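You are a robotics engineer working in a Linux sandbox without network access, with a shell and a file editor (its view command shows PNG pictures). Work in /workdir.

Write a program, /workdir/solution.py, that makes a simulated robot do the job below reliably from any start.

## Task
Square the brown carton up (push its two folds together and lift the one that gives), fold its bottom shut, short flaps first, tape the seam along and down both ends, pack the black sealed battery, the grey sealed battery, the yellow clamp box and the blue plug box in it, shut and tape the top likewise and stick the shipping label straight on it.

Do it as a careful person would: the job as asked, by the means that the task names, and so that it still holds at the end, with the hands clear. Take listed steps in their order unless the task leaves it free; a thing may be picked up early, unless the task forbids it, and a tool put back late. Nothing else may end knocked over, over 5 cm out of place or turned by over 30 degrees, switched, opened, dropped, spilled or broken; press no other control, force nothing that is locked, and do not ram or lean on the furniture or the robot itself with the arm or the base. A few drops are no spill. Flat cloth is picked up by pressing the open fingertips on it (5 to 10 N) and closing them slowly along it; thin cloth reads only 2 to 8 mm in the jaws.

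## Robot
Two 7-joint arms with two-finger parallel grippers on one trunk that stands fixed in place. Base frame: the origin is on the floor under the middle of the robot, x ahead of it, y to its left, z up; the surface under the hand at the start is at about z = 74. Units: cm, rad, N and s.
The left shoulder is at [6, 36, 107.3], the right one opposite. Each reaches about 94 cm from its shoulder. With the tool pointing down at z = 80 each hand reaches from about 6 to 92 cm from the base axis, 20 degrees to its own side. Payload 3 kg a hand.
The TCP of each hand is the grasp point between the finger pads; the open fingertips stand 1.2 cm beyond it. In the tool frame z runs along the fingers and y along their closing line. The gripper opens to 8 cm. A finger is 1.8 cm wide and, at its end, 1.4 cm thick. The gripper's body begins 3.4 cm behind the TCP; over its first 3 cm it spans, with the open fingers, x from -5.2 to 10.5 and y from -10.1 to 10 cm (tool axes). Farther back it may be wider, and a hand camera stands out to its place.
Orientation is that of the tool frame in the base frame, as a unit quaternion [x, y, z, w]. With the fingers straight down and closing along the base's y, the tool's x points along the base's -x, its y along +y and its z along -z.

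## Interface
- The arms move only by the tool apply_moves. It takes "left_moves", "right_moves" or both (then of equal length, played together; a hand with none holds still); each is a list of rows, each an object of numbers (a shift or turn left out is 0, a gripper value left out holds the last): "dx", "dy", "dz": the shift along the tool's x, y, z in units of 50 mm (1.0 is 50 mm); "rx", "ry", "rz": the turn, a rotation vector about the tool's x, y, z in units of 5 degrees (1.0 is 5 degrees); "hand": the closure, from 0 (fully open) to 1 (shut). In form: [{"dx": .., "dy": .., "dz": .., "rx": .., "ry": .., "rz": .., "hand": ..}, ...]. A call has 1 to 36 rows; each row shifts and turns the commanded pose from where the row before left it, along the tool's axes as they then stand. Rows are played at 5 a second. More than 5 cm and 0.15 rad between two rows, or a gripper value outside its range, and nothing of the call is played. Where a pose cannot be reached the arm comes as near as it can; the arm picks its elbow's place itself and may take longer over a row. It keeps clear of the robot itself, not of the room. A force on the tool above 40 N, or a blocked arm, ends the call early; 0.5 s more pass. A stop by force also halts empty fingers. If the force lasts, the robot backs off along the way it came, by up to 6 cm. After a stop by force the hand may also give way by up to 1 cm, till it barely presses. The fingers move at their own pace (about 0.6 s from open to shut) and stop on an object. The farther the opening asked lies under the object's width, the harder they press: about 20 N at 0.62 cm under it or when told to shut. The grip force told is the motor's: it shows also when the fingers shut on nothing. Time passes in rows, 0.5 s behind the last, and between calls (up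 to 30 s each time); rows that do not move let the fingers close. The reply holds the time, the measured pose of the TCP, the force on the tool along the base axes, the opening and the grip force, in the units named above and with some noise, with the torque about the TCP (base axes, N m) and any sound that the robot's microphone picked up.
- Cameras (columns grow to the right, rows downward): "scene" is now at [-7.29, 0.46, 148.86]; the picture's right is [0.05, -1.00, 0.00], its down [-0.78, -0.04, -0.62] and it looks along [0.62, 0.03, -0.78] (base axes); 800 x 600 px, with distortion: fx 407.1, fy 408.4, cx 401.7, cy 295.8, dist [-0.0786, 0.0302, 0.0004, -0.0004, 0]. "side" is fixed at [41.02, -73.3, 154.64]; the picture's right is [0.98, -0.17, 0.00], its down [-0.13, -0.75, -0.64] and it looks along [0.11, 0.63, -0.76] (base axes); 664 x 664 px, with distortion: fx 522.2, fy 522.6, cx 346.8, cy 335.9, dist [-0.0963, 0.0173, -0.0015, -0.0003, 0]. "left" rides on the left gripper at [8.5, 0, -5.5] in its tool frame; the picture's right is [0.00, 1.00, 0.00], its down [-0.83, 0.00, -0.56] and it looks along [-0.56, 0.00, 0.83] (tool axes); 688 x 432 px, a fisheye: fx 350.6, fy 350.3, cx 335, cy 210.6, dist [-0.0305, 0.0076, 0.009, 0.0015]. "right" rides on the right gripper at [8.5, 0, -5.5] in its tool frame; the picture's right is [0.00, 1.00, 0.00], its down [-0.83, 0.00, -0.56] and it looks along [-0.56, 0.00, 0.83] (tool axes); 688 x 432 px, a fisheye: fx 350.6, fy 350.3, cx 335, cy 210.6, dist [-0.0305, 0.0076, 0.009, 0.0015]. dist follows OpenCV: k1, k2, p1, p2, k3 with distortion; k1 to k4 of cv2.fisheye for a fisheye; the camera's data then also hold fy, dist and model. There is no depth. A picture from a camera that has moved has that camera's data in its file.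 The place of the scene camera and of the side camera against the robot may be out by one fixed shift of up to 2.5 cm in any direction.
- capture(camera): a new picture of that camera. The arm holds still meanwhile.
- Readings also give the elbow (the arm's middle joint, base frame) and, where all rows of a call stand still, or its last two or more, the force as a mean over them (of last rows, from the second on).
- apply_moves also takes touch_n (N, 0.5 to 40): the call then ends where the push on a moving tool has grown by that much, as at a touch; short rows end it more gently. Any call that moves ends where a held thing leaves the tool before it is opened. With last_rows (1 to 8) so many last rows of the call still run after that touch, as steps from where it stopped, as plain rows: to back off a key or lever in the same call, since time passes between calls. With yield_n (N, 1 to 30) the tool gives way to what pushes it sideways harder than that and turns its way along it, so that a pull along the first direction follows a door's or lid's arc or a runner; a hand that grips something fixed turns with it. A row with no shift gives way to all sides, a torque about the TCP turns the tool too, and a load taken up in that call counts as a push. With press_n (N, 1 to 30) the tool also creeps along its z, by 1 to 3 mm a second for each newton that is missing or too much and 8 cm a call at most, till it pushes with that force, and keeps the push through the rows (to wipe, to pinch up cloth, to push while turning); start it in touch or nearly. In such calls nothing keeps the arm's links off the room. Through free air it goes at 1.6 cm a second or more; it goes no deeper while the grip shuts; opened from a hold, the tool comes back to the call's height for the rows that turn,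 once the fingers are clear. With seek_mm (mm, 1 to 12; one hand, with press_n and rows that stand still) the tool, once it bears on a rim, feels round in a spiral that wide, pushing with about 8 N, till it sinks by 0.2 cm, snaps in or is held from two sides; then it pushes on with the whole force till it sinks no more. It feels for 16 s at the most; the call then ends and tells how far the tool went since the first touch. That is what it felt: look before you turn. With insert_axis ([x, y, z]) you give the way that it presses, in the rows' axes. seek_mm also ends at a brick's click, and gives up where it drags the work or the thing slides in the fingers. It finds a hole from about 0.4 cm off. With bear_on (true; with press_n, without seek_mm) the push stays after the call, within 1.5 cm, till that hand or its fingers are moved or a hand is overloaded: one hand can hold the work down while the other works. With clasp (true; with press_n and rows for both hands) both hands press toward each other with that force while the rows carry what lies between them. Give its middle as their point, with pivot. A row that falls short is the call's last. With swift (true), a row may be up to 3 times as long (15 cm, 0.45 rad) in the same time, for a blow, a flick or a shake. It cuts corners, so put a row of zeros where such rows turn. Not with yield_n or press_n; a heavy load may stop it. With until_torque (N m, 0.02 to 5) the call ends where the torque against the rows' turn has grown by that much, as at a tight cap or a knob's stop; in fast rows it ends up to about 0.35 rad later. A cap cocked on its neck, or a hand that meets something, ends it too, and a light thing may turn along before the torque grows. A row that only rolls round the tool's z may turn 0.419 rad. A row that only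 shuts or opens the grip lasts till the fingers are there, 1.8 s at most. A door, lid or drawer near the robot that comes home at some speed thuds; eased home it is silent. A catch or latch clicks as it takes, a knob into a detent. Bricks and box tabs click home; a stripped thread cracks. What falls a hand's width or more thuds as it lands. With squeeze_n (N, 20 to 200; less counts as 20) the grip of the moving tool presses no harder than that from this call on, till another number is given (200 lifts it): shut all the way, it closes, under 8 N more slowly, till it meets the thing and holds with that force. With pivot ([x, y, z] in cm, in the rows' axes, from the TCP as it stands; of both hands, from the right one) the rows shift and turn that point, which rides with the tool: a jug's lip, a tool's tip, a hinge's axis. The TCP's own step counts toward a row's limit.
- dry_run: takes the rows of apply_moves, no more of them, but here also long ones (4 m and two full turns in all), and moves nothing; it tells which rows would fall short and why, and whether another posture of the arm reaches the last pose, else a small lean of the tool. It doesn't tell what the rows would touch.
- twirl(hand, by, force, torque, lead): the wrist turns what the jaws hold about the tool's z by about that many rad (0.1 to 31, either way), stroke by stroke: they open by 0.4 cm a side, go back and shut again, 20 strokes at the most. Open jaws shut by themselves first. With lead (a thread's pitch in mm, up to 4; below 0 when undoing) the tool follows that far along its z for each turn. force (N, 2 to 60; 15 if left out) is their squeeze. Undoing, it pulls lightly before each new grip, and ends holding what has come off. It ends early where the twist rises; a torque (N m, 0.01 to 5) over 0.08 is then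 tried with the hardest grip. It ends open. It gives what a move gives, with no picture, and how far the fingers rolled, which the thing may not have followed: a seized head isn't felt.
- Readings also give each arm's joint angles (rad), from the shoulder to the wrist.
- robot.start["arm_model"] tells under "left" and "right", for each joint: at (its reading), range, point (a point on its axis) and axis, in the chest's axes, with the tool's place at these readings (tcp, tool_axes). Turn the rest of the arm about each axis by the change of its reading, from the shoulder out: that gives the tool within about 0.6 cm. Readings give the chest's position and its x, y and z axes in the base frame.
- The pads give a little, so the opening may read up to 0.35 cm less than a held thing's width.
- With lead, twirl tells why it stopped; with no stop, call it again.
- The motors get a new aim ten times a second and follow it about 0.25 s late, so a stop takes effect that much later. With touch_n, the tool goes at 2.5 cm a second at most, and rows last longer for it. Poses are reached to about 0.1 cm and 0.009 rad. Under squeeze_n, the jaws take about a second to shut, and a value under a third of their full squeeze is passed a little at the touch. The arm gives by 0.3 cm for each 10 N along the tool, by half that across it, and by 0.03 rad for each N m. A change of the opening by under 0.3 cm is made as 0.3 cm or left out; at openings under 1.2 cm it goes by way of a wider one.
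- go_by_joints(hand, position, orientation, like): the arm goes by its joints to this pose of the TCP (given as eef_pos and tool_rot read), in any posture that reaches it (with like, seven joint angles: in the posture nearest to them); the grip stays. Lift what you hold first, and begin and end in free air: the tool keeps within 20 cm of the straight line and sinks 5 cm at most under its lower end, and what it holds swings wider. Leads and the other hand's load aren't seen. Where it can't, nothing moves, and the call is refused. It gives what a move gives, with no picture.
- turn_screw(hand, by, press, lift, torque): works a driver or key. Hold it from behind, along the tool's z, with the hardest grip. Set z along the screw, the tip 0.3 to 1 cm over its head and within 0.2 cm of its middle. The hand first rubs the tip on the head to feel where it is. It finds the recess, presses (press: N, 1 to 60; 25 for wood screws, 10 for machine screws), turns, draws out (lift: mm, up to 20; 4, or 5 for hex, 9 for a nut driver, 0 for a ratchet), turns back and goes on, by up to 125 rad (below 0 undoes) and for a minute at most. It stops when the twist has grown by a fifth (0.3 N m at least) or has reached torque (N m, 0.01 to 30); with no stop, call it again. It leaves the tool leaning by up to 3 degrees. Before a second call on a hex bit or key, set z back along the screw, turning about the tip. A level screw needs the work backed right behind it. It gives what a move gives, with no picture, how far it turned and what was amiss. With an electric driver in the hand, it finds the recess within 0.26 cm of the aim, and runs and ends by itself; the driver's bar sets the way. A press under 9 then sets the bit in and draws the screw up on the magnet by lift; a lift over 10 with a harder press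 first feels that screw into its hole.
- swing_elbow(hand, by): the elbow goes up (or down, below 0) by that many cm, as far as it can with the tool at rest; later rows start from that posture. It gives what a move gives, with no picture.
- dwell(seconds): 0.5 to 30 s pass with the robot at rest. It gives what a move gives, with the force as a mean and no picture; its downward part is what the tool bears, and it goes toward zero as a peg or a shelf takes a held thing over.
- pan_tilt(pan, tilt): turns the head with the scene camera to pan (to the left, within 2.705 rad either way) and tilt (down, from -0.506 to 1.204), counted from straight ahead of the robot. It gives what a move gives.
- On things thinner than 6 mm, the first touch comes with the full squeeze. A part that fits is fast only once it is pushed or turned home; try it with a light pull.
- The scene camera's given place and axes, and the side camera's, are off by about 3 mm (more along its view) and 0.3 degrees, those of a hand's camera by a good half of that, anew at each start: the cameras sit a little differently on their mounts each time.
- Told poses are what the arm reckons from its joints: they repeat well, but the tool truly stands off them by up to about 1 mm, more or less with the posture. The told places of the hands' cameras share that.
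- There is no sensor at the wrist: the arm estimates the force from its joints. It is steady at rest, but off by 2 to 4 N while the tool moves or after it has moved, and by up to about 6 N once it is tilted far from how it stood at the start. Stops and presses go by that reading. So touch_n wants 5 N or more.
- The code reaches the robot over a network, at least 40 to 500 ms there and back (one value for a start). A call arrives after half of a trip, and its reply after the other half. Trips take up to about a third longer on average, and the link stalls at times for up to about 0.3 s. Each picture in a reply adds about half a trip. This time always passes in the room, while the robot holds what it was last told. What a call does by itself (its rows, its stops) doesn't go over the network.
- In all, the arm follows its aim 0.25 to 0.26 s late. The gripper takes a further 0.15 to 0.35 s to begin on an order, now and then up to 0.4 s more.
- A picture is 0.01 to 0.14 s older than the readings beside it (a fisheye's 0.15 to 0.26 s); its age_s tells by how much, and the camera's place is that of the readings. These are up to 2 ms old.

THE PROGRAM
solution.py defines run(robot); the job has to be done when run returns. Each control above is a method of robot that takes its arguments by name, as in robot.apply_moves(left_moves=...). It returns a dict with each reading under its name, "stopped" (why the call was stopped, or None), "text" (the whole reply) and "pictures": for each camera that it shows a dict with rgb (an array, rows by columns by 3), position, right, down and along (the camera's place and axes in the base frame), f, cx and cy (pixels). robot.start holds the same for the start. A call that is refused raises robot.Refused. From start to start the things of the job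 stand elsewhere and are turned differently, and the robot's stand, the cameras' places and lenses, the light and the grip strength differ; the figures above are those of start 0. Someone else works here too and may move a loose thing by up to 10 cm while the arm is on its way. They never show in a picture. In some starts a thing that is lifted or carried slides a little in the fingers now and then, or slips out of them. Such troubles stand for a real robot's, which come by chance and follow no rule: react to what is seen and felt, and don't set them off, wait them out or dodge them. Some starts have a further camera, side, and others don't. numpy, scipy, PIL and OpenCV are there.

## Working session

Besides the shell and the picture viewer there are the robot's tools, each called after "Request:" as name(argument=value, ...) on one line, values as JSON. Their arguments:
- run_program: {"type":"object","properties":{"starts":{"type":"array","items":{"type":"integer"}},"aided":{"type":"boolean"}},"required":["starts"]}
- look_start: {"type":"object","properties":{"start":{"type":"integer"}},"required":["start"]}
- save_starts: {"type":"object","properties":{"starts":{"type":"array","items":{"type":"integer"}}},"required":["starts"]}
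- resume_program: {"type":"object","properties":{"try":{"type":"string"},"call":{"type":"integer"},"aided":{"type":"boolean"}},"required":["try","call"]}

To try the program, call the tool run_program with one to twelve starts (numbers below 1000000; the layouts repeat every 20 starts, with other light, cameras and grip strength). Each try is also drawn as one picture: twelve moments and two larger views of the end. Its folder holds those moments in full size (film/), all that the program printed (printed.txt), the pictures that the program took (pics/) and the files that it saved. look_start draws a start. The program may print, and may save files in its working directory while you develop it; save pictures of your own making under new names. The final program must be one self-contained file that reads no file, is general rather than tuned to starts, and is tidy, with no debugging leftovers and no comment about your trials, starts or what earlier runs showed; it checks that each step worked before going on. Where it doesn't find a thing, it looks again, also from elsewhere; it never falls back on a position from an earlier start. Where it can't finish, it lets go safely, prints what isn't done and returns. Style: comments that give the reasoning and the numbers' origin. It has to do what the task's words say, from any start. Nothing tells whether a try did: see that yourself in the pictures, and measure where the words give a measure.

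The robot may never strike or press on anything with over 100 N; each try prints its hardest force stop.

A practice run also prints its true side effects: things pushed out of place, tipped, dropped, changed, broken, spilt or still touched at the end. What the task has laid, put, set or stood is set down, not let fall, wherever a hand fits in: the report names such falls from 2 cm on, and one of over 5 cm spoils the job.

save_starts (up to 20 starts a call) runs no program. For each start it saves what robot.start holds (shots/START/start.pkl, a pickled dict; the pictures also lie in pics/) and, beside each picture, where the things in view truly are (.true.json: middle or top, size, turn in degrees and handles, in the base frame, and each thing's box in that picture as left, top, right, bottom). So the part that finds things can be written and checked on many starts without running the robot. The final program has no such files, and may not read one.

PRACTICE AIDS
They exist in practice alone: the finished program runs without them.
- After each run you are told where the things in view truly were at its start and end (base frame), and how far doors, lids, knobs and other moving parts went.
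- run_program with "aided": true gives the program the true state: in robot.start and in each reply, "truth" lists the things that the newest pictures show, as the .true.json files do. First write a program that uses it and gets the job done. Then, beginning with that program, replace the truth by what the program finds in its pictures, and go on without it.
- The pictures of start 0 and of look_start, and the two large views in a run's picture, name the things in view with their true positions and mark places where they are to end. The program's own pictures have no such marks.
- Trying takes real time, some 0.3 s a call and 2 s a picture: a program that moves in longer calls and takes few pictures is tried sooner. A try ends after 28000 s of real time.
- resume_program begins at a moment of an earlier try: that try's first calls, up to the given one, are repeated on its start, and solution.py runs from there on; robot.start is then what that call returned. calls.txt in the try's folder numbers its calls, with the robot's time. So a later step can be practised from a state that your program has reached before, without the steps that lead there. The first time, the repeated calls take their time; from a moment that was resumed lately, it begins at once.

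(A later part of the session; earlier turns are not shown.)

```bash
cd /workdir && cat p1_core.py
```

```text
"""Erects a flat carton, packs it, tapes it shut and labels it, with two arms.

Lengths are in cm, forces in N and angles in degrees unless said otherwise. A pose is a pair
(position, rotation matrix) of a hand's TCP in the base frame. The sizes of the carton, the
goods, the tape gun and the label are those of the things themselves; where they stand is taken
from pictures alone.
"""
import itertools
import math

import cv2
import numpy as np
from scipy.spatial.transform import Rotation

X, Y, Z = np.eye(3)
HANDS = ('left', 'right')
SIDE = {'left': 1, 'right': -1}
TABLE = 74.0                        # height of the table's top
OPEN = 8.0                          # widest opening of the jaws


class Trouble(Exception):
    """A step did not come out as it should."""


# ------------------------------------------------------------------------------ geometry

def V(*values):
    return np.array(values, float)


def sin(deg):
    return math.sin(math.radians(deg))


def cos(deg):
    return math.cos(math.radians(deg))


def unit(v):
    return np.asarray(v, float) / np.linalg.norm(v)


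def wrap(deg, period=360.0):
    return (deg + period / 2) % period - period / 2


def heading(deg):
    return V(cos(deg), sin(deg), 0)


def bearing(v):
    return math.degrees(math.atan2(v[1], v[0]))


def rot(axis, deg):
    return Rotation.from_rotvec(unit(axis) * math.radians(deg)).as_matrix()


def angle_between(a, b):
    return math.degrees(Rotation.from_matrix(a.T @ b).magnitude())


def frame(z, x):
    """The axes whose z is `z` and whose x lies as near to `x` as it can."""
    z = unit(z)
    x = unit(x - z * (x @ z))
    return np.column_stack([x, np.cross(z, x), z])


def slant(toward, deg):
    """The direction that leaves the straight way down by `deg` toward a level direction."""
    return toward * sin(deg) - Z * cos(deg)


DOWN = frame(-Z, -X)
# The middle of the fingertips' end and its two corners, in the tool's axes.
TIP, TIP_FORE, TIP_AFT = V(0, 0, 1.2), V(0.9, 0, 1.2), V(-0.9, 0, 1.2)


def put(point, axes, part):
    """The pose that brings `part` of the hand to `point`."""
    return point - axes @ part, axes


def shifted(pose, by):
    return pose[0] + by, pose[1]


def backed(pose, by):
    return shifted(pose, -by * pose[1][:, 2])


def rolled(hand, deg):
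    """Fingers down, and the camera turned outward from the robot's side by `deg`.

    The last joint allows about -90 to 190.
    """
    return frame(-Z, heading(180 - SIDE[hand] * deg))


def swing_and_roll(hand, axes):
    """Splits an orientation into its slant (a rotation vector) and its outward roll."""
    about = np.cross(-Z, axes[:, 2])
    swing = about / (np.linalg.norm(about) + 1e-9) * math.acos(np.clip(-axes[2, 2], -1, 1))
    x = Rotation.from_rotvec(-swing).apply(axes[:, 0].copy())
    return swing, 60 + wrap(SIDE[hand] * (180 - bearing(x)) - 60)


def way_over(hand, start, goal, height):
    """Up to that height over the table, across and down; the wrist rolls the way it can."""
    up, over = (V(p[0], p[1], max(p[2], TABLE + height)) for p in (start[0], goal[0]))
    (swing, roll), (swing_to, roll_to) = (swing_and_roll(hand, pose[1]) for pose in (start, goal))
    halfway = Rotation.from_rotvec((swing + swing_to) / 2).as_matrix() @ rolled(hand, (roll + roll_to) / 2)
    return [(up, start[1]), ((up + over) / 2, halfway), (over, goal[1]), goal]


class Place:
    """A frame that stands on the table; calling it turns a pose in that frame into a base pose."""

    def __init__(self, x, y, yaw):
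        self.x, self.y, self.yaw = x, y, yaw
        self.origin, self.axes = V(x, y, TABLE), rot(Z, yaw)

    def __call__(self, point, axes, part=V(0, 0, 0)):
        return put(self.point(point), self.axes @ axes, part)

    def point(self, local):
        return self.origin + np.asarray(local, float) @ self.axes.T

    def local(self, point):
        return (np.asarray(point, float) - self.origin) @ self.axes

    def apart(self, other):
        return math.hypot(self.x - other.x, self.y - other.y)

    def __repr__(self):
        return '(%.1f, %.1f, %.1f deg)' % (self.x, self.y, self.yaw)


# ------------------------------------------------------------------------------ moving

class Arms:
    """Turns poses into the relative rows of apply_moves, and keeps the newest readings."""

    def __init__(self, robot):
        self.robot = robot
        self.now = dict(robot.start)
        self.aim = {hand: self.pose(hand) for hand in HANDS}
        self.asked = {hand: self.gap(hand) for hand in HANDS}
        self.heard = ''

    def pose(self, hand):
        return (V(*self.now[hand + '_eef_pos']),
                Rotation.from_quat(self.now[hand + '_tool_rot']).as_matrix())

    def force(self, hand):
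        return V(*self.now[hand + '_force'])

    def torque(self, hand):
        return V(*self.now[hand + '_wrist_torque'])

    def gap(self, hand):
        return self.now[hand + '_finger_gap']

    def take(self, reply):
        self.now.update(reply)
        self.heard += ' ' + str(reply.get('heard') or '')
        return reply

    def settle(self, *hands):
        """After a stop or a press the robot goes on from where the hand is, not from its aim.

        A turn of under 1.5 degrees is only the wrist's give, and the robot's own aim has none.
        """
        for hand in hands:
            (position, axes), aimed = self.pose(hand), self.aim[hand][1]
            self.aim[hand] = position, aimed if angle_between(axes, aimed) < 1.5 else axes

    @staticmethod
    def rows(start, path):
        (p, axes), rows = start, []
        for q, turned, gap in path:
            shift = axes.T @ (q - p) / 5.0
            turn = np.degrees(Rotation.from_matrix(axes.T @ turned).as_rotvec()) / 5.0
            row = dict(zip(('dx', 'dy', 'dz', 'rx', 'ry', 'rz'), map(float, [*shift, *turn])))
            if gap is not None:
                row['hand'] = float(np.clip(1 - gap / OPEN, 0, 1))
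            rows.append(row)
            p, axes = q, turned
        return rows

    def paths(self, ways, step, turn, gap):
        """Cuts the ways into rows of at most `step` cm and `turn` degrees, the hands in time."""
        last = {hand: self.aim[hand] for hand in ways}
        paths = {hand: [] for hand in ways}
        for k in range(max(map(len, ways.values()))):
            goals = {hand: way[min(k, len(way) - 1)] for hand, way in ways.items()}
            count = max(max(1, math.ceil(np.linalg.norm(goal[0] - last[hand][0]) / step),
                            math.ceil(angle_between(goal[1], last[hand][1]) / turn))
                        for hand, goal in goals.items())
            for hand, goal in goals.items():
                p, axes = last[hand]
                about = Rotation.from_matrix(axes.T @ goal[1]).as_rotvec()
                for part in np.arange(1, count + 1) / count:
                    paths[hand].append((p + (goal[0] - p) * part,
                                        axes @ Rotation.from_rotvec(about * part).as_matrix(),
                                        goal[2] if len(goal) > 2 else gap))
                last[hand] = goal[:2]
        return paths

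    def go(self, left=None, right=None, step=4.5, turn=8.0, gap=None, may_stop=False, **options):
        """Moves one hand or both through poses (each may carry an opening as a third entry).

        Returns why it stopped early, if that is allowed or asked for with touch_n.
        """
        ways = {hand: way if isinstance(way, list) else [way]
                for hand, way in zip(HANDS, (left, right)) if way is not None}
        paths = self.paths(ways, step, turn, gap)
        self.heard = ''
        for first in range(0, len(next(iter(paths.values()))), 36):
            parts = {hand: path[first:first + 36] for hand, path in paths.items()}
            moves = {hand + '_moves': self.rows(self.aim[hand], part) for hand, part in parts.items()}
            reply = self.take(self.robot.apply_moves(**moves, **options))
            for hand, part in parts.items():
                self.aim[hand] = part[-1][:2]
                if part[-1][2] is not None:
                    self.asked[hand] = part[-1][2]
            short = [key for key in reply if 'out of reach' in key]
            stopped = reply.get('stopped') or (short and '%s %s' % (short[0], reply[short[0]]))
            if stopped or 'press_n' in options:
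                self.settle(*ways)
            if stopped:
                if may_stop or ('touch_n' in options and not short):
                    return stopped
                raise Trouble(stopped)
        return None

    def one(self, hand, way, **options):
        return self.go(**{hand: way}, **options)

    def travel(self, height, gap=None, may_stop=False, **goals):
        self.go(**{hand: way_over(hand, self.aim[hand], goal, height) for hand, goal in goals.items()},
                gap=gap, may_stop=may_stop)
        self.settle(*goals)

    def unwind(self, hand, pose):
        """Takes the pose with the elbow up: long moves leave the joints wound toward their stops."""
        like = V(0, -0.6, 0, 2.55, 0, 1.2, -0.8)
        if np.abs(V(*self.now[hand + '_joint angles']) - like).max() > 0.6:
            self.take(self.robot.go_by_joints(hand=hand, position=pose[0].tolist(), like=like.tolist(),
                                              orientation=Rotation.from_matrix(pose[1]).as_quat().tolist()))
            self.aim[hand] = pose
            self.settle(hand)

    def reaches(self, hand, way):
        rows = self.rows(self.aim[hand], [(*pose, None) for pose in way])
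        return not any('fall short' in key for key in self.robot.dry_run(**{hand + '_moves': rows}))

    def jaws(self, gap, *hands, **options):
        self.take(self.robot.apply_moves(**{hand + '_moves': [dict(hand=float(1 - gap / OPEN))]
                                            for hand in hands}, **options))
        self.asked.update({hand: gap for hand in hands})

    def bear(self, hand, newtons, rows=5):
        """Presses along the fingers and keeps the push while the other hand works."""
        self.one(hand, [self.aim[hand]] * rows, press_n=newtons, bear_on=True)

    def wait(self, seconds):
        self.take(self.robot.dwell(seconds=seconds))
```

```bash
cd /workdir && cat p2_vision.py
```

```text
# ------------------------------------------------------------------------------ pictures

CAMERA_AT = V(8.5, 0, -5.5)         # a hand's camera and its line of sight, in the tool's axes
CAMERA_ALONG = V(-0.5625, 0, 0.8268)


def look_pose(eye, target, back):
    """The pose from which a hand's camera at `eye` looks at `target`, the tool's x toward `back`."""
    axes = frame(target - eye, back) @ frame(CAMERA_ALONG, X).T
    return put(eye, axes, CAMERA_AT)


def ramp(value, zero, one):
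    return np.clip((value - zero) / (one - zero), 0, 1)


def sample(image, uv):
    uv = np.asarray(uv, np.float32)
    return cv2.remap(image, uv[..., 0], uv[..., 1], cv2.INTER_LINEAR)


class View:
    """A picture with its camera. Colours are logarithms of ratios to the table's light grey,
    which takes out the camera's exposure and colour cast."""

    def __init__(self, data, shift=V(0, 0, 0), hand=None):
        self.eye = V(*data['position']) + shift
        self.axes = np.array([data['right'], data['down'], data['along']], float)
        self.focal = V(data['f'], data.get('fy', data['f']))
        self.middle = V(data['cx'], data['cy'])
        self.fisheye = data.get('model') == 'fisheye'
        self.dist = V(*data.get('dist', [0] * 5))
        rgb = cv2.GaussianBlur(np.asarray(data['rgb'], np.float32), (0, 0), 0.8)
        self.size = rgb.shape[1::-1]
        grid = np.dstack(np.meshgrid(np.arange(1.5, self.size[0], 4), np.arange(1.5, self.size[1], 4)))
        rays = self.rays(grid).reshape(*grid.shape[:2], 3)
        seen = self.past_fingers(rays, *hand) if hand else np.ones(grid.shape[:2], bool)
        seen &= sample(rgb, grid).max(2) > 6            # a fisheye's corners are black
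        self.seen = cv2.resize(seen.astype(np.float32), self.size)
        log = np.log(rgb + 4)                           # the 4 keeps dark pixels from running wild
        log -= self.table_colour(sample(log, grid), rays, seen)
        self.rgb = np.exp(log)
        self.light = log.mean(2)
        self.red, self.yellow = log[..., 0] - log[..., 1], log[..., 1] - log[..., 2]
        self.maps = {}

    def project(self, points):
        c = (np.asarray(points, float) - self.eye) @ self.axes.T
        k = self.dist
        if self.fisheye:
            r = np.hypot(c[..., 0], c[..., 1]) + 1e-9
            t = np.minimum(np.arctan2(r, c[..., 2]), 1.5)
            xy = c[..., :2] * (t * (1 + k[0] * t**2 + k[1] * t**4 + k[2] * t**6 + k[3] * t**8) / r)[..., None]
        else:
            x, y = np.moveaxis(np.clip(c[..., :2] / np.maximum(c[..., 2:], 1e-3), -1.6, 1.6), -1, 0)
            r2 = x * x + y * y
            gain = 1 + k[0] * r2 + k[1] * r2**2 + k[4] * r2**3
            xy = np.stack([x * gain + 2 * k[2] * x * y + k[3] * (r2 + 2 * x * x),
                           y * gain + k[2] * (r2 + 2 * y * y) + 2 * k[3] * x * y], -1)
        return xy * self.focal + self.middle

    def rays(self, uv):
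        lens = np.array([[self.focal[0], 0, self.middle[0]], [0, self.focal[1], self.middle[1]], [0, 0, 1]])
        undo = cv2.fisheye.undistortPoints if self.fisheye else cv2.undistortPoints
        flat = undo(np.asarray(uv, float).reshape(-1, 1, 2), lens, self.dist).reshape(-1, 2)
        return np.c_[flat, np.ones(len(flat))] @ self.axes

    @staticmethod
    def past_fingers(rays, axes, gap):
        """Which rays miss the hand's own fingers, whose near faces lie at x = 0.9 (1.3 with a margin)."""
        d = rays @ axes
        far = (1.3 - CAMERA_AT[0]) / np.minimum(d[..., 0], -1e-6)
        y, z = far * d[..., 1], CAMERA_AT[2] + far * d[..., 2]
        return (z > 1.7) | ((z > -1.8) & (np.abs(y) < 0.75 * (gap / 2 - 0.5)))

    def table_colour(self, log, rays, seen):
        """The colour of the lighter half of the nearly grey pixels where the table should be."""
        spot = self.eye + rays * ((TABLE - self.eye[2]) / np.minimum(rays[..., 2:], -1e-6))
        grey = seen & (np.abs(np.diff(log, axis=2) + 0.04).max(2) < 0.14)
        there = grey & (np.abs(spot[..., 0] - 65) < 30) & (np.abs(spot[..., 1]) < 52)
        pixels = log[there if there.sum() > 200 else grey if grey.sum() > 50 else seen]
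        return np.median(pixels[pixels.mean(1) >= np.median(pixels.mean(1))], axis=0)

    def shade(self):
        """The table's own brightness, which falls off in soft shadows and toward the corners."""
        light, red, yellow = (cv2.resize(m, None, fx=0.125, fy=0.125, interpolation=cv2.INTER_AREA)
                              for m in (self.light, self.red, self.yellow))
        bare = (np.abs(red) < 0.05) & (np.abs(yellow) < 0.04) & (light > -0.6) & (light < 0.2)
        for _ in range(2):
            weight = bare.astype(np.float32) + 1e-4
            level = cv2.GaussianBlur(np.where(bare, light, 0) * weight, (0, 0), 4) / cv2.GaussianBlur(weight, (0, 0), 4)
            bare &= light > level - 0.08
        return cv2.resize(level, self.size)

    def colour(self, kind):
        """Two maps from 0 to 1: how much a pixel is of that colour, and one that drops at its edge.

        Against the table (red over green, green over blue) card reads (0.2, 0.3), tape
        (0.4, 0.6), the yellow box (0.2, 1.0), the blue one (-0.4, -0.6) and the gun (0.7, 0);
        in brightness the grey battery reads -0.3 to -0.8 and the black one -0.8 to -1.5.
        """
        if kind not in self.maps:
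            red, yellow = self.red, self.yellow
            warm, off_brown = 0.55 * red + 0.83 * yellow, np.abs(0.83 * red - 0.55 * yellow)
            grey = np.maximum(ramp(np.hypot(red, yellow + 0.06), 0.26, 0.16), ramp(red - np.abs(yellow), 0.2, 0.4))
            edge = None
            if kind == 'brown':
                area = ramp(warm, 0.10, 0.26) * ramp(off_brown, 0.30, 0.18)
            elif kind == 'tape':
                area = ramp(warm, 0.50, 0.60) * ramp(off_brown, 0.30, 0.18)
            elif kind == 'yellow':
                area = ramp(yellow - red, 0.25, 0.55)
            elif kind == 'blue':
                area = ramp(-red - yellow, 0.2, 0.5)
            elif kind == 'red':
                area = ramp(red - np.abs(yellow), 0.15, 0.42)
            elif kind == 'cream':
                area = ramp(yellow, 0.0, 0.035) * ramp(self.light, -1.3, -0.9)
            elif kind == 'white':
                area = ramp(self.light, -0.9, -0.2) * ramp(np.abs(warm), 0.28, 0.12)
            else:
                dark = self.shade() - self.light
                if kind == 'black':
                    area, edge = grey * ramp(dark, 0.55, 0.85), grey * ramp(dark, 0, 0.75)
                else:
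                    area, edge = grey * ramp(dark, 0.10, 0.24) * ramp(dark, 1.2, 0.9), grey * ramp(dark, 0, 0.4)
            self.maps[kind] = area.astype(np.float32), (area if edge is None else edge).astype(np.float32)
        return self.maps[kind]

    def share(self, kind, points):
        """The part of these points that shows the colour; nan where they can't be seen."""
        uv = self.project(np.reshape(points, (1, -1, 3)))
        seen = sample(self.seen, uv) > 0.9
        return float(sample(self.colour(kind)[0], uv)[seen].mean()) if seen.mean() > 0.3 else math.nan


# ------------------------------------------------------------------------------ fitting shapes
# A shape is an array of flat four-sided faces. It is first slid over the coloured area of the
# pictures, then its outline is drawn onto their edges.

def face(corner, a, b):
    return [corner, corner + a, corner + a + b, corner + b]


def block(low, high):
    low, high = V(*low), V(*high)
    sides = np.diag(high - low)
    return np.array([face(start, sign * sides[k - 1], sign * sides[k - 2])
                     for k in range(3) for start, sign in ((low, 1), (high, -1))])


def disc(middle, radius):
    rim = [middle + radius * heading(a) for a in range(0, 360, 15)]
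    return np.array([[rim[k], rim[k + 1], rim[-k - 2], rim[-k - 1]] for k in range(11)])


def overlap(views, kind, faces):
    """The area (cm2) that the shape covers in the right colour, less that in a wrong one."""
    t = np.arange(3)[:, None] / 3
    rims = (faces[:, :, None] * (1 - t) + np.roll(faces, -1, 1)[:, :, None] * t).reshape(len(faces), -1, 3)
    total = 0.0
    for view in views:
        uv = view.project(rims)
        low = np.clip(uv.min((0, 1)), 0, view.size).astype(int)
        high = np.clip(uv.max((0, 1)) + 2, 0, view.size).astype(int)
        if (high - low).min() < 2:
            continue
        mask = np.zeros((high - low)[::-1], np.uint8)
        for rim in np.round((uv - low) * 8).astype(np.int32):
            cv2.fillPoly(mask, [rim], 1, shift=3)
        if ('vote', kind) not in view.maps:
            view.maps['vote', kind] = (2 * view.colour(kind)[0] - 1) * view.seen
        votes = view.maps['vote', kind][low[1]:high[1], low[0]:high[0]]
        pixel = np.linalg.norm(faces.mean((0, 1)) - view.eye) / view.focal[0]
        total += cv2.mean(votes, mask)[0] * cv2.countNonZero(mask) * pixel**2
    return total


def climb(worth, start, steps, halvings=3):
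    """Pattern search for the greatest worth."""
    best, steps = V(*start), V(*steps)
    most = worth(best)
    for _ in range(halvings + 1):
        for _ in range(12):
            before = most
            for change in np.diag(steps)[steps > 0]:
                for trial in (best + change, best - change):
                    value = worth(trial)
                    if value > most:
                        best, most = trial, value
                        break
            if most == before:
                break
        steps = steps / 2
    return best, most


def outline(view, faces, spacing=5.0):
    """Points on the shape's silhouette: face, corner, part of the edge, and outward normal in the picture."""
    ends = np.roll(faces, -1, 1)
    counts = np.clip(np.linalg.norm(view.project(ends) - view.project(faces), axis=2) / spacing, 1, 40).astype(int)
    which, corner = np.divmod(np.repeat(np.arange(counts.size), counts.ravel()), 4)
    part = np.concatenate([(np.arange(n) + 0.5) / n for n in counts.ravel()])[:, None]
    along = ends[which, corner] - faces[which, corner]
    points = faces[which, corner] + part * along
    sight = points - view.eye
    across = np.cross(along, sight)
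    across *= (np.linalg.norm(sight, axis=1) / view.focal[0] / (np.linalg.norm(across, axis=1) + 1e-9))[:, None]
    fences = np.cross(faces - view.eye, ends - view.eye).reshape(-1, 3)

    def covered(rays):
        side = (rays @ fences.T).reshape(len(rays), -1, 4)
        return ((side > 0).all(2) | (side < 0).all(2)).any(1)

    ahead, behind = covered(sight + 0.7 * across), covered(sight - 0.7 * across)
    uv = view.project(points)
    tangent = view.project(points + 0.01 * along) - uv
    normal = tangent[:, ::-1] * (1, -1) / (np.linalg.norm(tangent, axis=1, keepdims=True) + 1e-9)
    outward = view.project(points + across * np.where(behind, 1, -1)[:, None]) - uv
    normal *= np.sign((normal * outward).sum(1))[:, None]
    keep = (ahead != behind) & (sample(view.seen, uv[None])[0] > 0.99)
    return which[keep], corner[keep], part[keep], normal[keep]


def on_edges(faces, which, corner, part):
    return faces[which, corner] * (1 - part) + faces[which, (corner + 1) % 4] * part


def find_edges(view, kind, uv, normal, reach):
    """How far along each normal (px) the colour ends at a sharp edge; nan where it doesn't."""
    offsets = np.arange(-reach - 3, reach + 3.1, 0.5)
    line = uv[:, None] + normal[:, None] * offsets[:, None]
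    rgb, inside = sample(view.rgb, line), sample(view.colour(kind)[1], line)
    sharp = np.linalg.norm(rgb[:, 7:-3] - rgb[:, 3:-7], axis=2) / (np.linalg.norm(rgb[:, 5:-5], axis=2) + 0.5)
    drop = inside[:, :-10] - inside[:, 10:]
    offsets = offsets[5:-5]
    good = (drop > (0.15 if kind in ('grey', 'black') else 0.35)) & (sample(view.seen, line)[:, 5:-5] > 0.99)
    rows = np.arange(len(uv))
    best = (sharp * drop * good * np.exp(-(offsets / (1.5 * reach))**2))[:, 1:-1].argmax(1) + 1
    before, peak, after = (np.linalg.norm(rgb[rows, best + k + 7] - rgb[rows, best + k + 3], axis=1) for k in (-1, 0, 1))
    fine = np.clip((after - before) / np.maximum(4 * peak - 2 * before - 2 * after, 1e-6), -1.5, 1.5)
    return np.where(good[rows, best] & (sharp[rows, best] > 0.035), offsets[best] + 0.5 * fine, np.nan)


def refine(views, kind, shape, start, spread, reaches=(1.2, 0.8, 0.5, 0.35)):
    """Least squares on the outline. `spread` tells how far each number may be off its start.

    Returns the numbers, and the part of the outline that lies on an edge within 0.3 cm.
    """
    start, spread = V(*start), V(*spread)
    best, support = start.copy(), 0.0
    for reach in reaches:
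        faces, marks = shape(best), []
        for view in views:
            *where, normal = outline(view, faces)
            if len(normal):
                pixel = np.linalg.norm(faces.mean((0, 1)) - view.eye) / view.focal[0]
                uv = view.project(on_edges(faces, *where))
                found = find_edges(view, kind, uv, normal, int(np.clip(reach / pixel, 3, 30)))
                marks.append((view, where, normal, (uv * normal).sum(1) + found, pixel))
        if not marks:
            return start, 0.0

        def misses(numbers):
            moved = shape(numbers)
            return np.concatenate([((view.project(on_edges(moved, *where)) * normal).sum(1) - edge) * pixel
                                   for view, where, normal, edge, pixel in marks])

        miss = misses(best)
        hit = ~np.isnan(miss)
        slope = np.column_stack([(misses(best + 0.01 * change) - miss)[hit] * 100 for change in np.diag(spread)])
        step = np.zeros(len(best))
        for scale in (reach, reach / 2, reach / 3):
            # Neighbouring points share their errors, so each counts as if it were 0.4 cm off.
            weight = 1 / (1 + ((miss[hit] + slope @ step) / scale)**2)**2 / 0.4**2
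            step = np.linalg.solve(slope.T @ (slope * weight[:, None]) + np.eye(len(best)),
                                   -slope.T @ (weight * miss[hit]) - (best - start) / spread)
        best = best + step * spread
        support = float((np.abs(miss[hit] + slope @ step) < 0.3).sum() / max(len(miss), 12))
    return best, support


def standing(faces):
    """A rigid shape as a function of x, y and yaw."""
    return lambda numbers: Place(*numbers[:3]).point(faces)


def match(views, kind, faces, starts, steps=(1.6, 1.6, 16)):
    """The best place of a rigid shape near these starts, and how well it fits there (0 to 1)."""
    shape = standing(faces)
    rough = max((climb(lambda p: overlap(views, kind, shape(p)), start, steps, 2) for start in starts),
                key=lambda found: found[1])[0]
    numbers, support = refine(views, kind, shape, rough, (2, 2, 15))
    inner = faces.mean((0, 1)) + 0.7 * (faces - faces.mean((0, 1)))
    filled = [view.share(kind, Place(*numbers).point([inner, (inner + inner.mean(1, keepdims=True)) / 2] * 1))
              for view in views]
    filled = [value for value in filled if not math.isnan(value)]
    return Place(*numbers), support * min(1.0, np.mean(filled) / 0.7) if filled else 0.0


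# A plan of the table in cells of 0.5 cm: rows along x, columns along y.
PLAN_X, PLAN_Y = np.arange(10, 125, 0.5), np.arange(-100, 100, 0.5)
PLAN = np.dstack(np.meshgrid(PLAN_X, PLAN_Y, indexing='ij'))


def plan_of(view, image):
    return sample(image * view.seen, view.project(np.dstack([PLAN, np.full(PLAN.shape[:2], TABLE)])))


def spots(view, kind, height, blur, within, count):
    """The places where the colour is densest, taken to lie at that height over the table."""
    dense = cv2.GaussianBlur(plan_of(view, view.colour(kind)[0]) * within, (0, 0), 2 * blur)
    found = []
    while len(found) < count and dense.max() > 0.2:
        spot = PLAN[np.unravel_index(dense.argmax(), dense.shape)]
        found.append(spot + (view.eye[:2] - spot) * height / (view.eye[2] - TABLE))
        dense[np.linalg.norm(PLAN - spot, axis=2) < 4 * blur] = 0
    return found


# ------------------------------------------------------------------------------ the things

# Colour, length, width and height of the goods.
GOODS = {'yellow clamp box': ('yellow', 8.5, 5.0, 4.0), 'blue plug box': ('blue', 8.0, 4.5, 4.5),
         'black sealed battery': ('black', 9.7, 4.3, 5.2), 'grey sealed battery': ('grey', 9.7, 2.5, 5.2)}
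TERMINALS = 0.6                     # they stand out of a battery's top by this much

# The carton: half its length and width to the middle of the board, the board and a flap's width.
LONG, SHORT, BOARD, FLAP = 12.17, 8.68, 0.35, 8.6
# The height of the short flaps' creases when it stands on its open top flaps, and on its shut bottom.
ON_FLAPS, ON_BOTTOM = 18.3, 9.95
# Flat or as a tube its frame lies in the middle of the long wall that is on the table, with x
# toward the fold that has to be lifted. The upper layer's slots lie one short wall from the other fold.
FLAT = block((-11.9, -13.7, 0), (29.1, 13.7, 0.9))
SLOT = 2 * SHORT - LONG

# The tape gun lies on its side: the red handle and the red hub of the roll.
HUB = V(3.62, 1.02, 5.55)
GUN = np.concatenate([block((-15.2, -2.8, 1.4), (-2.3, -0.85, 4.4)), disc(HUB, 3.75)])
# The label lies on its feeder, x pointing away from its free end.
LABEL_HIGH = 7.5
LABEL = np.array([face(V(-5.7, -3.8, 0), 11.4 * X, 7.6 * Y)])
# The face of the instruction card leans back from its foot.
LEAFLET = np.array([face(V(0, -21, 0), 42 * Y, V(15.7, 0, 26.5))])
FEEDER = block((-3.0, -5.9, 0), (8.3, 5.9, LABEL_HIGH))


def tube(numbers):
    """The carton lying with open ends: x, y, yaw and the angle of its short walls."""
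    rise = 2 * (SHORT + BOARD / 2) * V(cos(numbers[3]), 0, sin(numbers[3]))
    near, along, deep = V(-LONG - BOARD / 2, -13.55, 0), (2 * LONG + BOARD) * X, 27.1 * Y
    return Place(*numbers[:3]).point([face(near, along, deep), face(near + rise, along, deep),
                                      face(near, rise, deep), face(near + along, rise, deep)])


def carton(numbers, crease):
    """The standing carton: x, y, yaw, its skew, and how far the flaps at +y, -y, +x and -x are folded in."""
    a, b = LONG + BOARD / 2, SHORT + BOARD / 2
    faces = [face(V(-a, -b, 0), 2 * a * X, 2 * b * Y)]
    for (out, along, far, half, high), fold in zip(((Y, X, b, a, crease + BOARD), (-Y, X, b, a, crease + BOARD),
                                                    (X, Y, a, b, crease), (-X, Y, a, b, crease)), numbers[4:]):
        faces.append(face(far * out - half * along, 2 * half * along, high * Z))
        half -= 0.4
        faces.append(face((far - 0.1) * out - half * along + high * Z, 2 * half * along,
                          FLAP * (Z * cos(fold) - out * sin(fold))))
    faces = np.array(faces)
    faces[..., 0] += faces[..., 1] * sin(numbers[3])
    return Place(*numbers[:3]).point(faces)


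class Item:
    """One of the goods as it lies: `size` is along its place's x, along its y, and upward."""

    def __init__(self, name, place, size):
        self.name, self.place, self.size = name, place, size

    def faces(self):
        return self.place.point(item_faces(self.size))


def item_faces(size):
    return block((-size[0] / 2, -size[1] / 2, 0), (size[0] / 2, size[1] / 2, size[2]))


def see_item(views, name, starts):
    """Tries the three faces it may lie on; the one it is meant to stand on wins a near tie."""
    kind, long, wide, high = GOODS[name]
    best, best_fit = None, 0.0
    for size, doubt in (((long, wide, high), 0), ((long, high, wide), 0.08), ((max(wide, high), min(wide, high), long), 0.12)):
        place, fit = match(views, kind, item_faces(size), starts)
        if fit - doubt > best_fit:
            best, best_fit = Item(name, place, size), fit - doubt
        if best_fit > 0.9:
            break
    return best, best_fit


def search_item(view, name, within):
    found = [see_item([view], name, [(*spot, yaw) for yaw in (0, 60, 120)])
             for spot in spots(view, GOODS[name][0], 2.5, 1.5, within, 3)]
    return max(found + [(None, 0.0)], key=lambda pair: pair[1])


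def search_flat(view, within):
    """The flat carton, turned the way its dark slots tell."""
    middle = FLAT.mean((0, 1))
    spot = spots(view, 'brown', 0.9, 7, within, 1)
    if not spot:
        return None, 0.0
    place, fit = match([view], 'brown', FLAT - middle * X, [(*spot[0], yaw) for yaw in (0, 60, 120)], (3, 3, 16))
    ways = [Place(*(place.origin - middle[0] * heading(yaw))[:2], wrap(yaw)) for yaw in (place.yaw, place.yaw + 180)]

    def slot_depth(way):
        lines = [[(SLOT + du, v, 1.3) for v in (-12, -10, -8, -6, 6, 8, 10, 12)] for du in np.arange(-2, 2.1, 0.2)]
        light = sample(view.light, view.project(way.point(lines))).mean(1)
        return np.median(light) - light.min()

    return max(ways, key=slot_depth), fit


def search_gun(view, within):
    found = [match([view], 'red', GUN, [(*(spot - (rot(Z, yaw) @ HUB)[:2]), yaw) for yaw in range(0, 360, 30)])
             for spot in spots(view, 'red', 5.6, 2, within, 2)]
    return max(found + [(None, 0.0)], key=lambda pair: pair[1])


def see_label(views, starts):
    """The label on its feeder: a white patch in a dark block."""
    def worth(numbers):
        place = Place(*numbers)
        return overlap(views, 'black', place.point(FEEDER)) - 2 * overlap(views, 'black', place.point(LABEL + LABEL_HIGH * Z))

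    rough = max((climb(worth, start, (2, 2, 12)) for start in starts), key=lambda found: found[1])[0]
    numbers, support = refine(views, 'white', standing(LABEL + LABEL_HIGH * Z), rough, (2, 2, 15))
    return Place(*numbers), support


def search_label(view, within):
    found = [see_label([view], [(spot[0] + dx, spot[1], yaw) for dx in (-3, 2) for yaw in (-25, 0, 25)])
             for spot in spots(view, 'black', 5, 4, within, 3)]
    return max(found + [(None, 0.0)], key=lambda pair: pair[1])


def table_edges(view):
    """The rectangle (front, back, right, left) that holds the most light grey and the least else."""
    bare = (np.abs(view.red) < 0.09) & (np.abs(view.yellow) < 0.09) & (view.light > -0.42)
    votes = plan_of(view, bare.astype(np.float32)) - 0.45
    rows, columns = slice(None), slice(*np.searchsorted(PLAN_Y, (-55, 55)))

    def best_run(values):
        sums = np.r_[0, np.cumsum(values)]
        end = int((sums - np.minimum.accumulate(sums)).argmax())
        return slice(int(sums[:end + 1].argmin()), end)

    for _ in range(2):
        rows = best_run((votes[:, columns] - 0.1).sum(1))
        columns = best_run(votes[rows].sum(0))
    if rows.stop - rows.start < 80 or columns.stop - columns.start < 160:
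        return None
    return PLAN_X[rows.start], PLAN_X[rows.stop - 1], PLAN_Y[columns.start], PLAN_Y[columns.stop - 1]


def on_table(edges, margin=0.0):
    front, back, right, left = edges
    return ((PLAN[..., 0] > front + margin) & (PLAN[..., 0] < back - margin)
            & (PLAN[..., 1] > right + margin) & (PLAN[..., 1] < left - margin))


def hidden_by(view, faces, margin):
    """The cells of the plan that this shape hides from the view."""
    points = faces.reshape(-1, 3)
    shadow = view.eye + (points - view.eye) * ((TABLE - view.eye[2]) / (points[:, 2:] - view.eye[2]))
    return footprint(shadow, margin)


def footprint(points, margin=0.0):
    """The cells of the plan within `margin` of the points' convex hull."""
    cells = (np.reshape(points, (-1, 3))[:, 1::-1] - (PLAN_Y[0], PLAN_X[0])) * 2
    mask = np.ones(PLAN.shape[:2], np.uint8)
    cv2.fillConvexPoly(mask, cv2.convexHull(np.round(cells).astype(np.int32)), 0)
    return cv2.distanceTransform(mask, cv2.DIST_L2, 5) <= 2 * margin


def search_leaflet(view, edges):
    """The instruction card stands at the back of the table, cream against the table and the wall."""
    shape = standing(LEAFLET)
    starts = [(x, y, 0) for x in np.arange(55, edges[1] - 10, 8) for y in np.arange(edges[2] + 20, edges[3] - 19, 10)]
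    starts.sort(key=lambda start: -overlap([view], 'cream', shape(start)))
    return match([view], 'cream', LEAFLET, starts[:3], (4, 4, 8))
```

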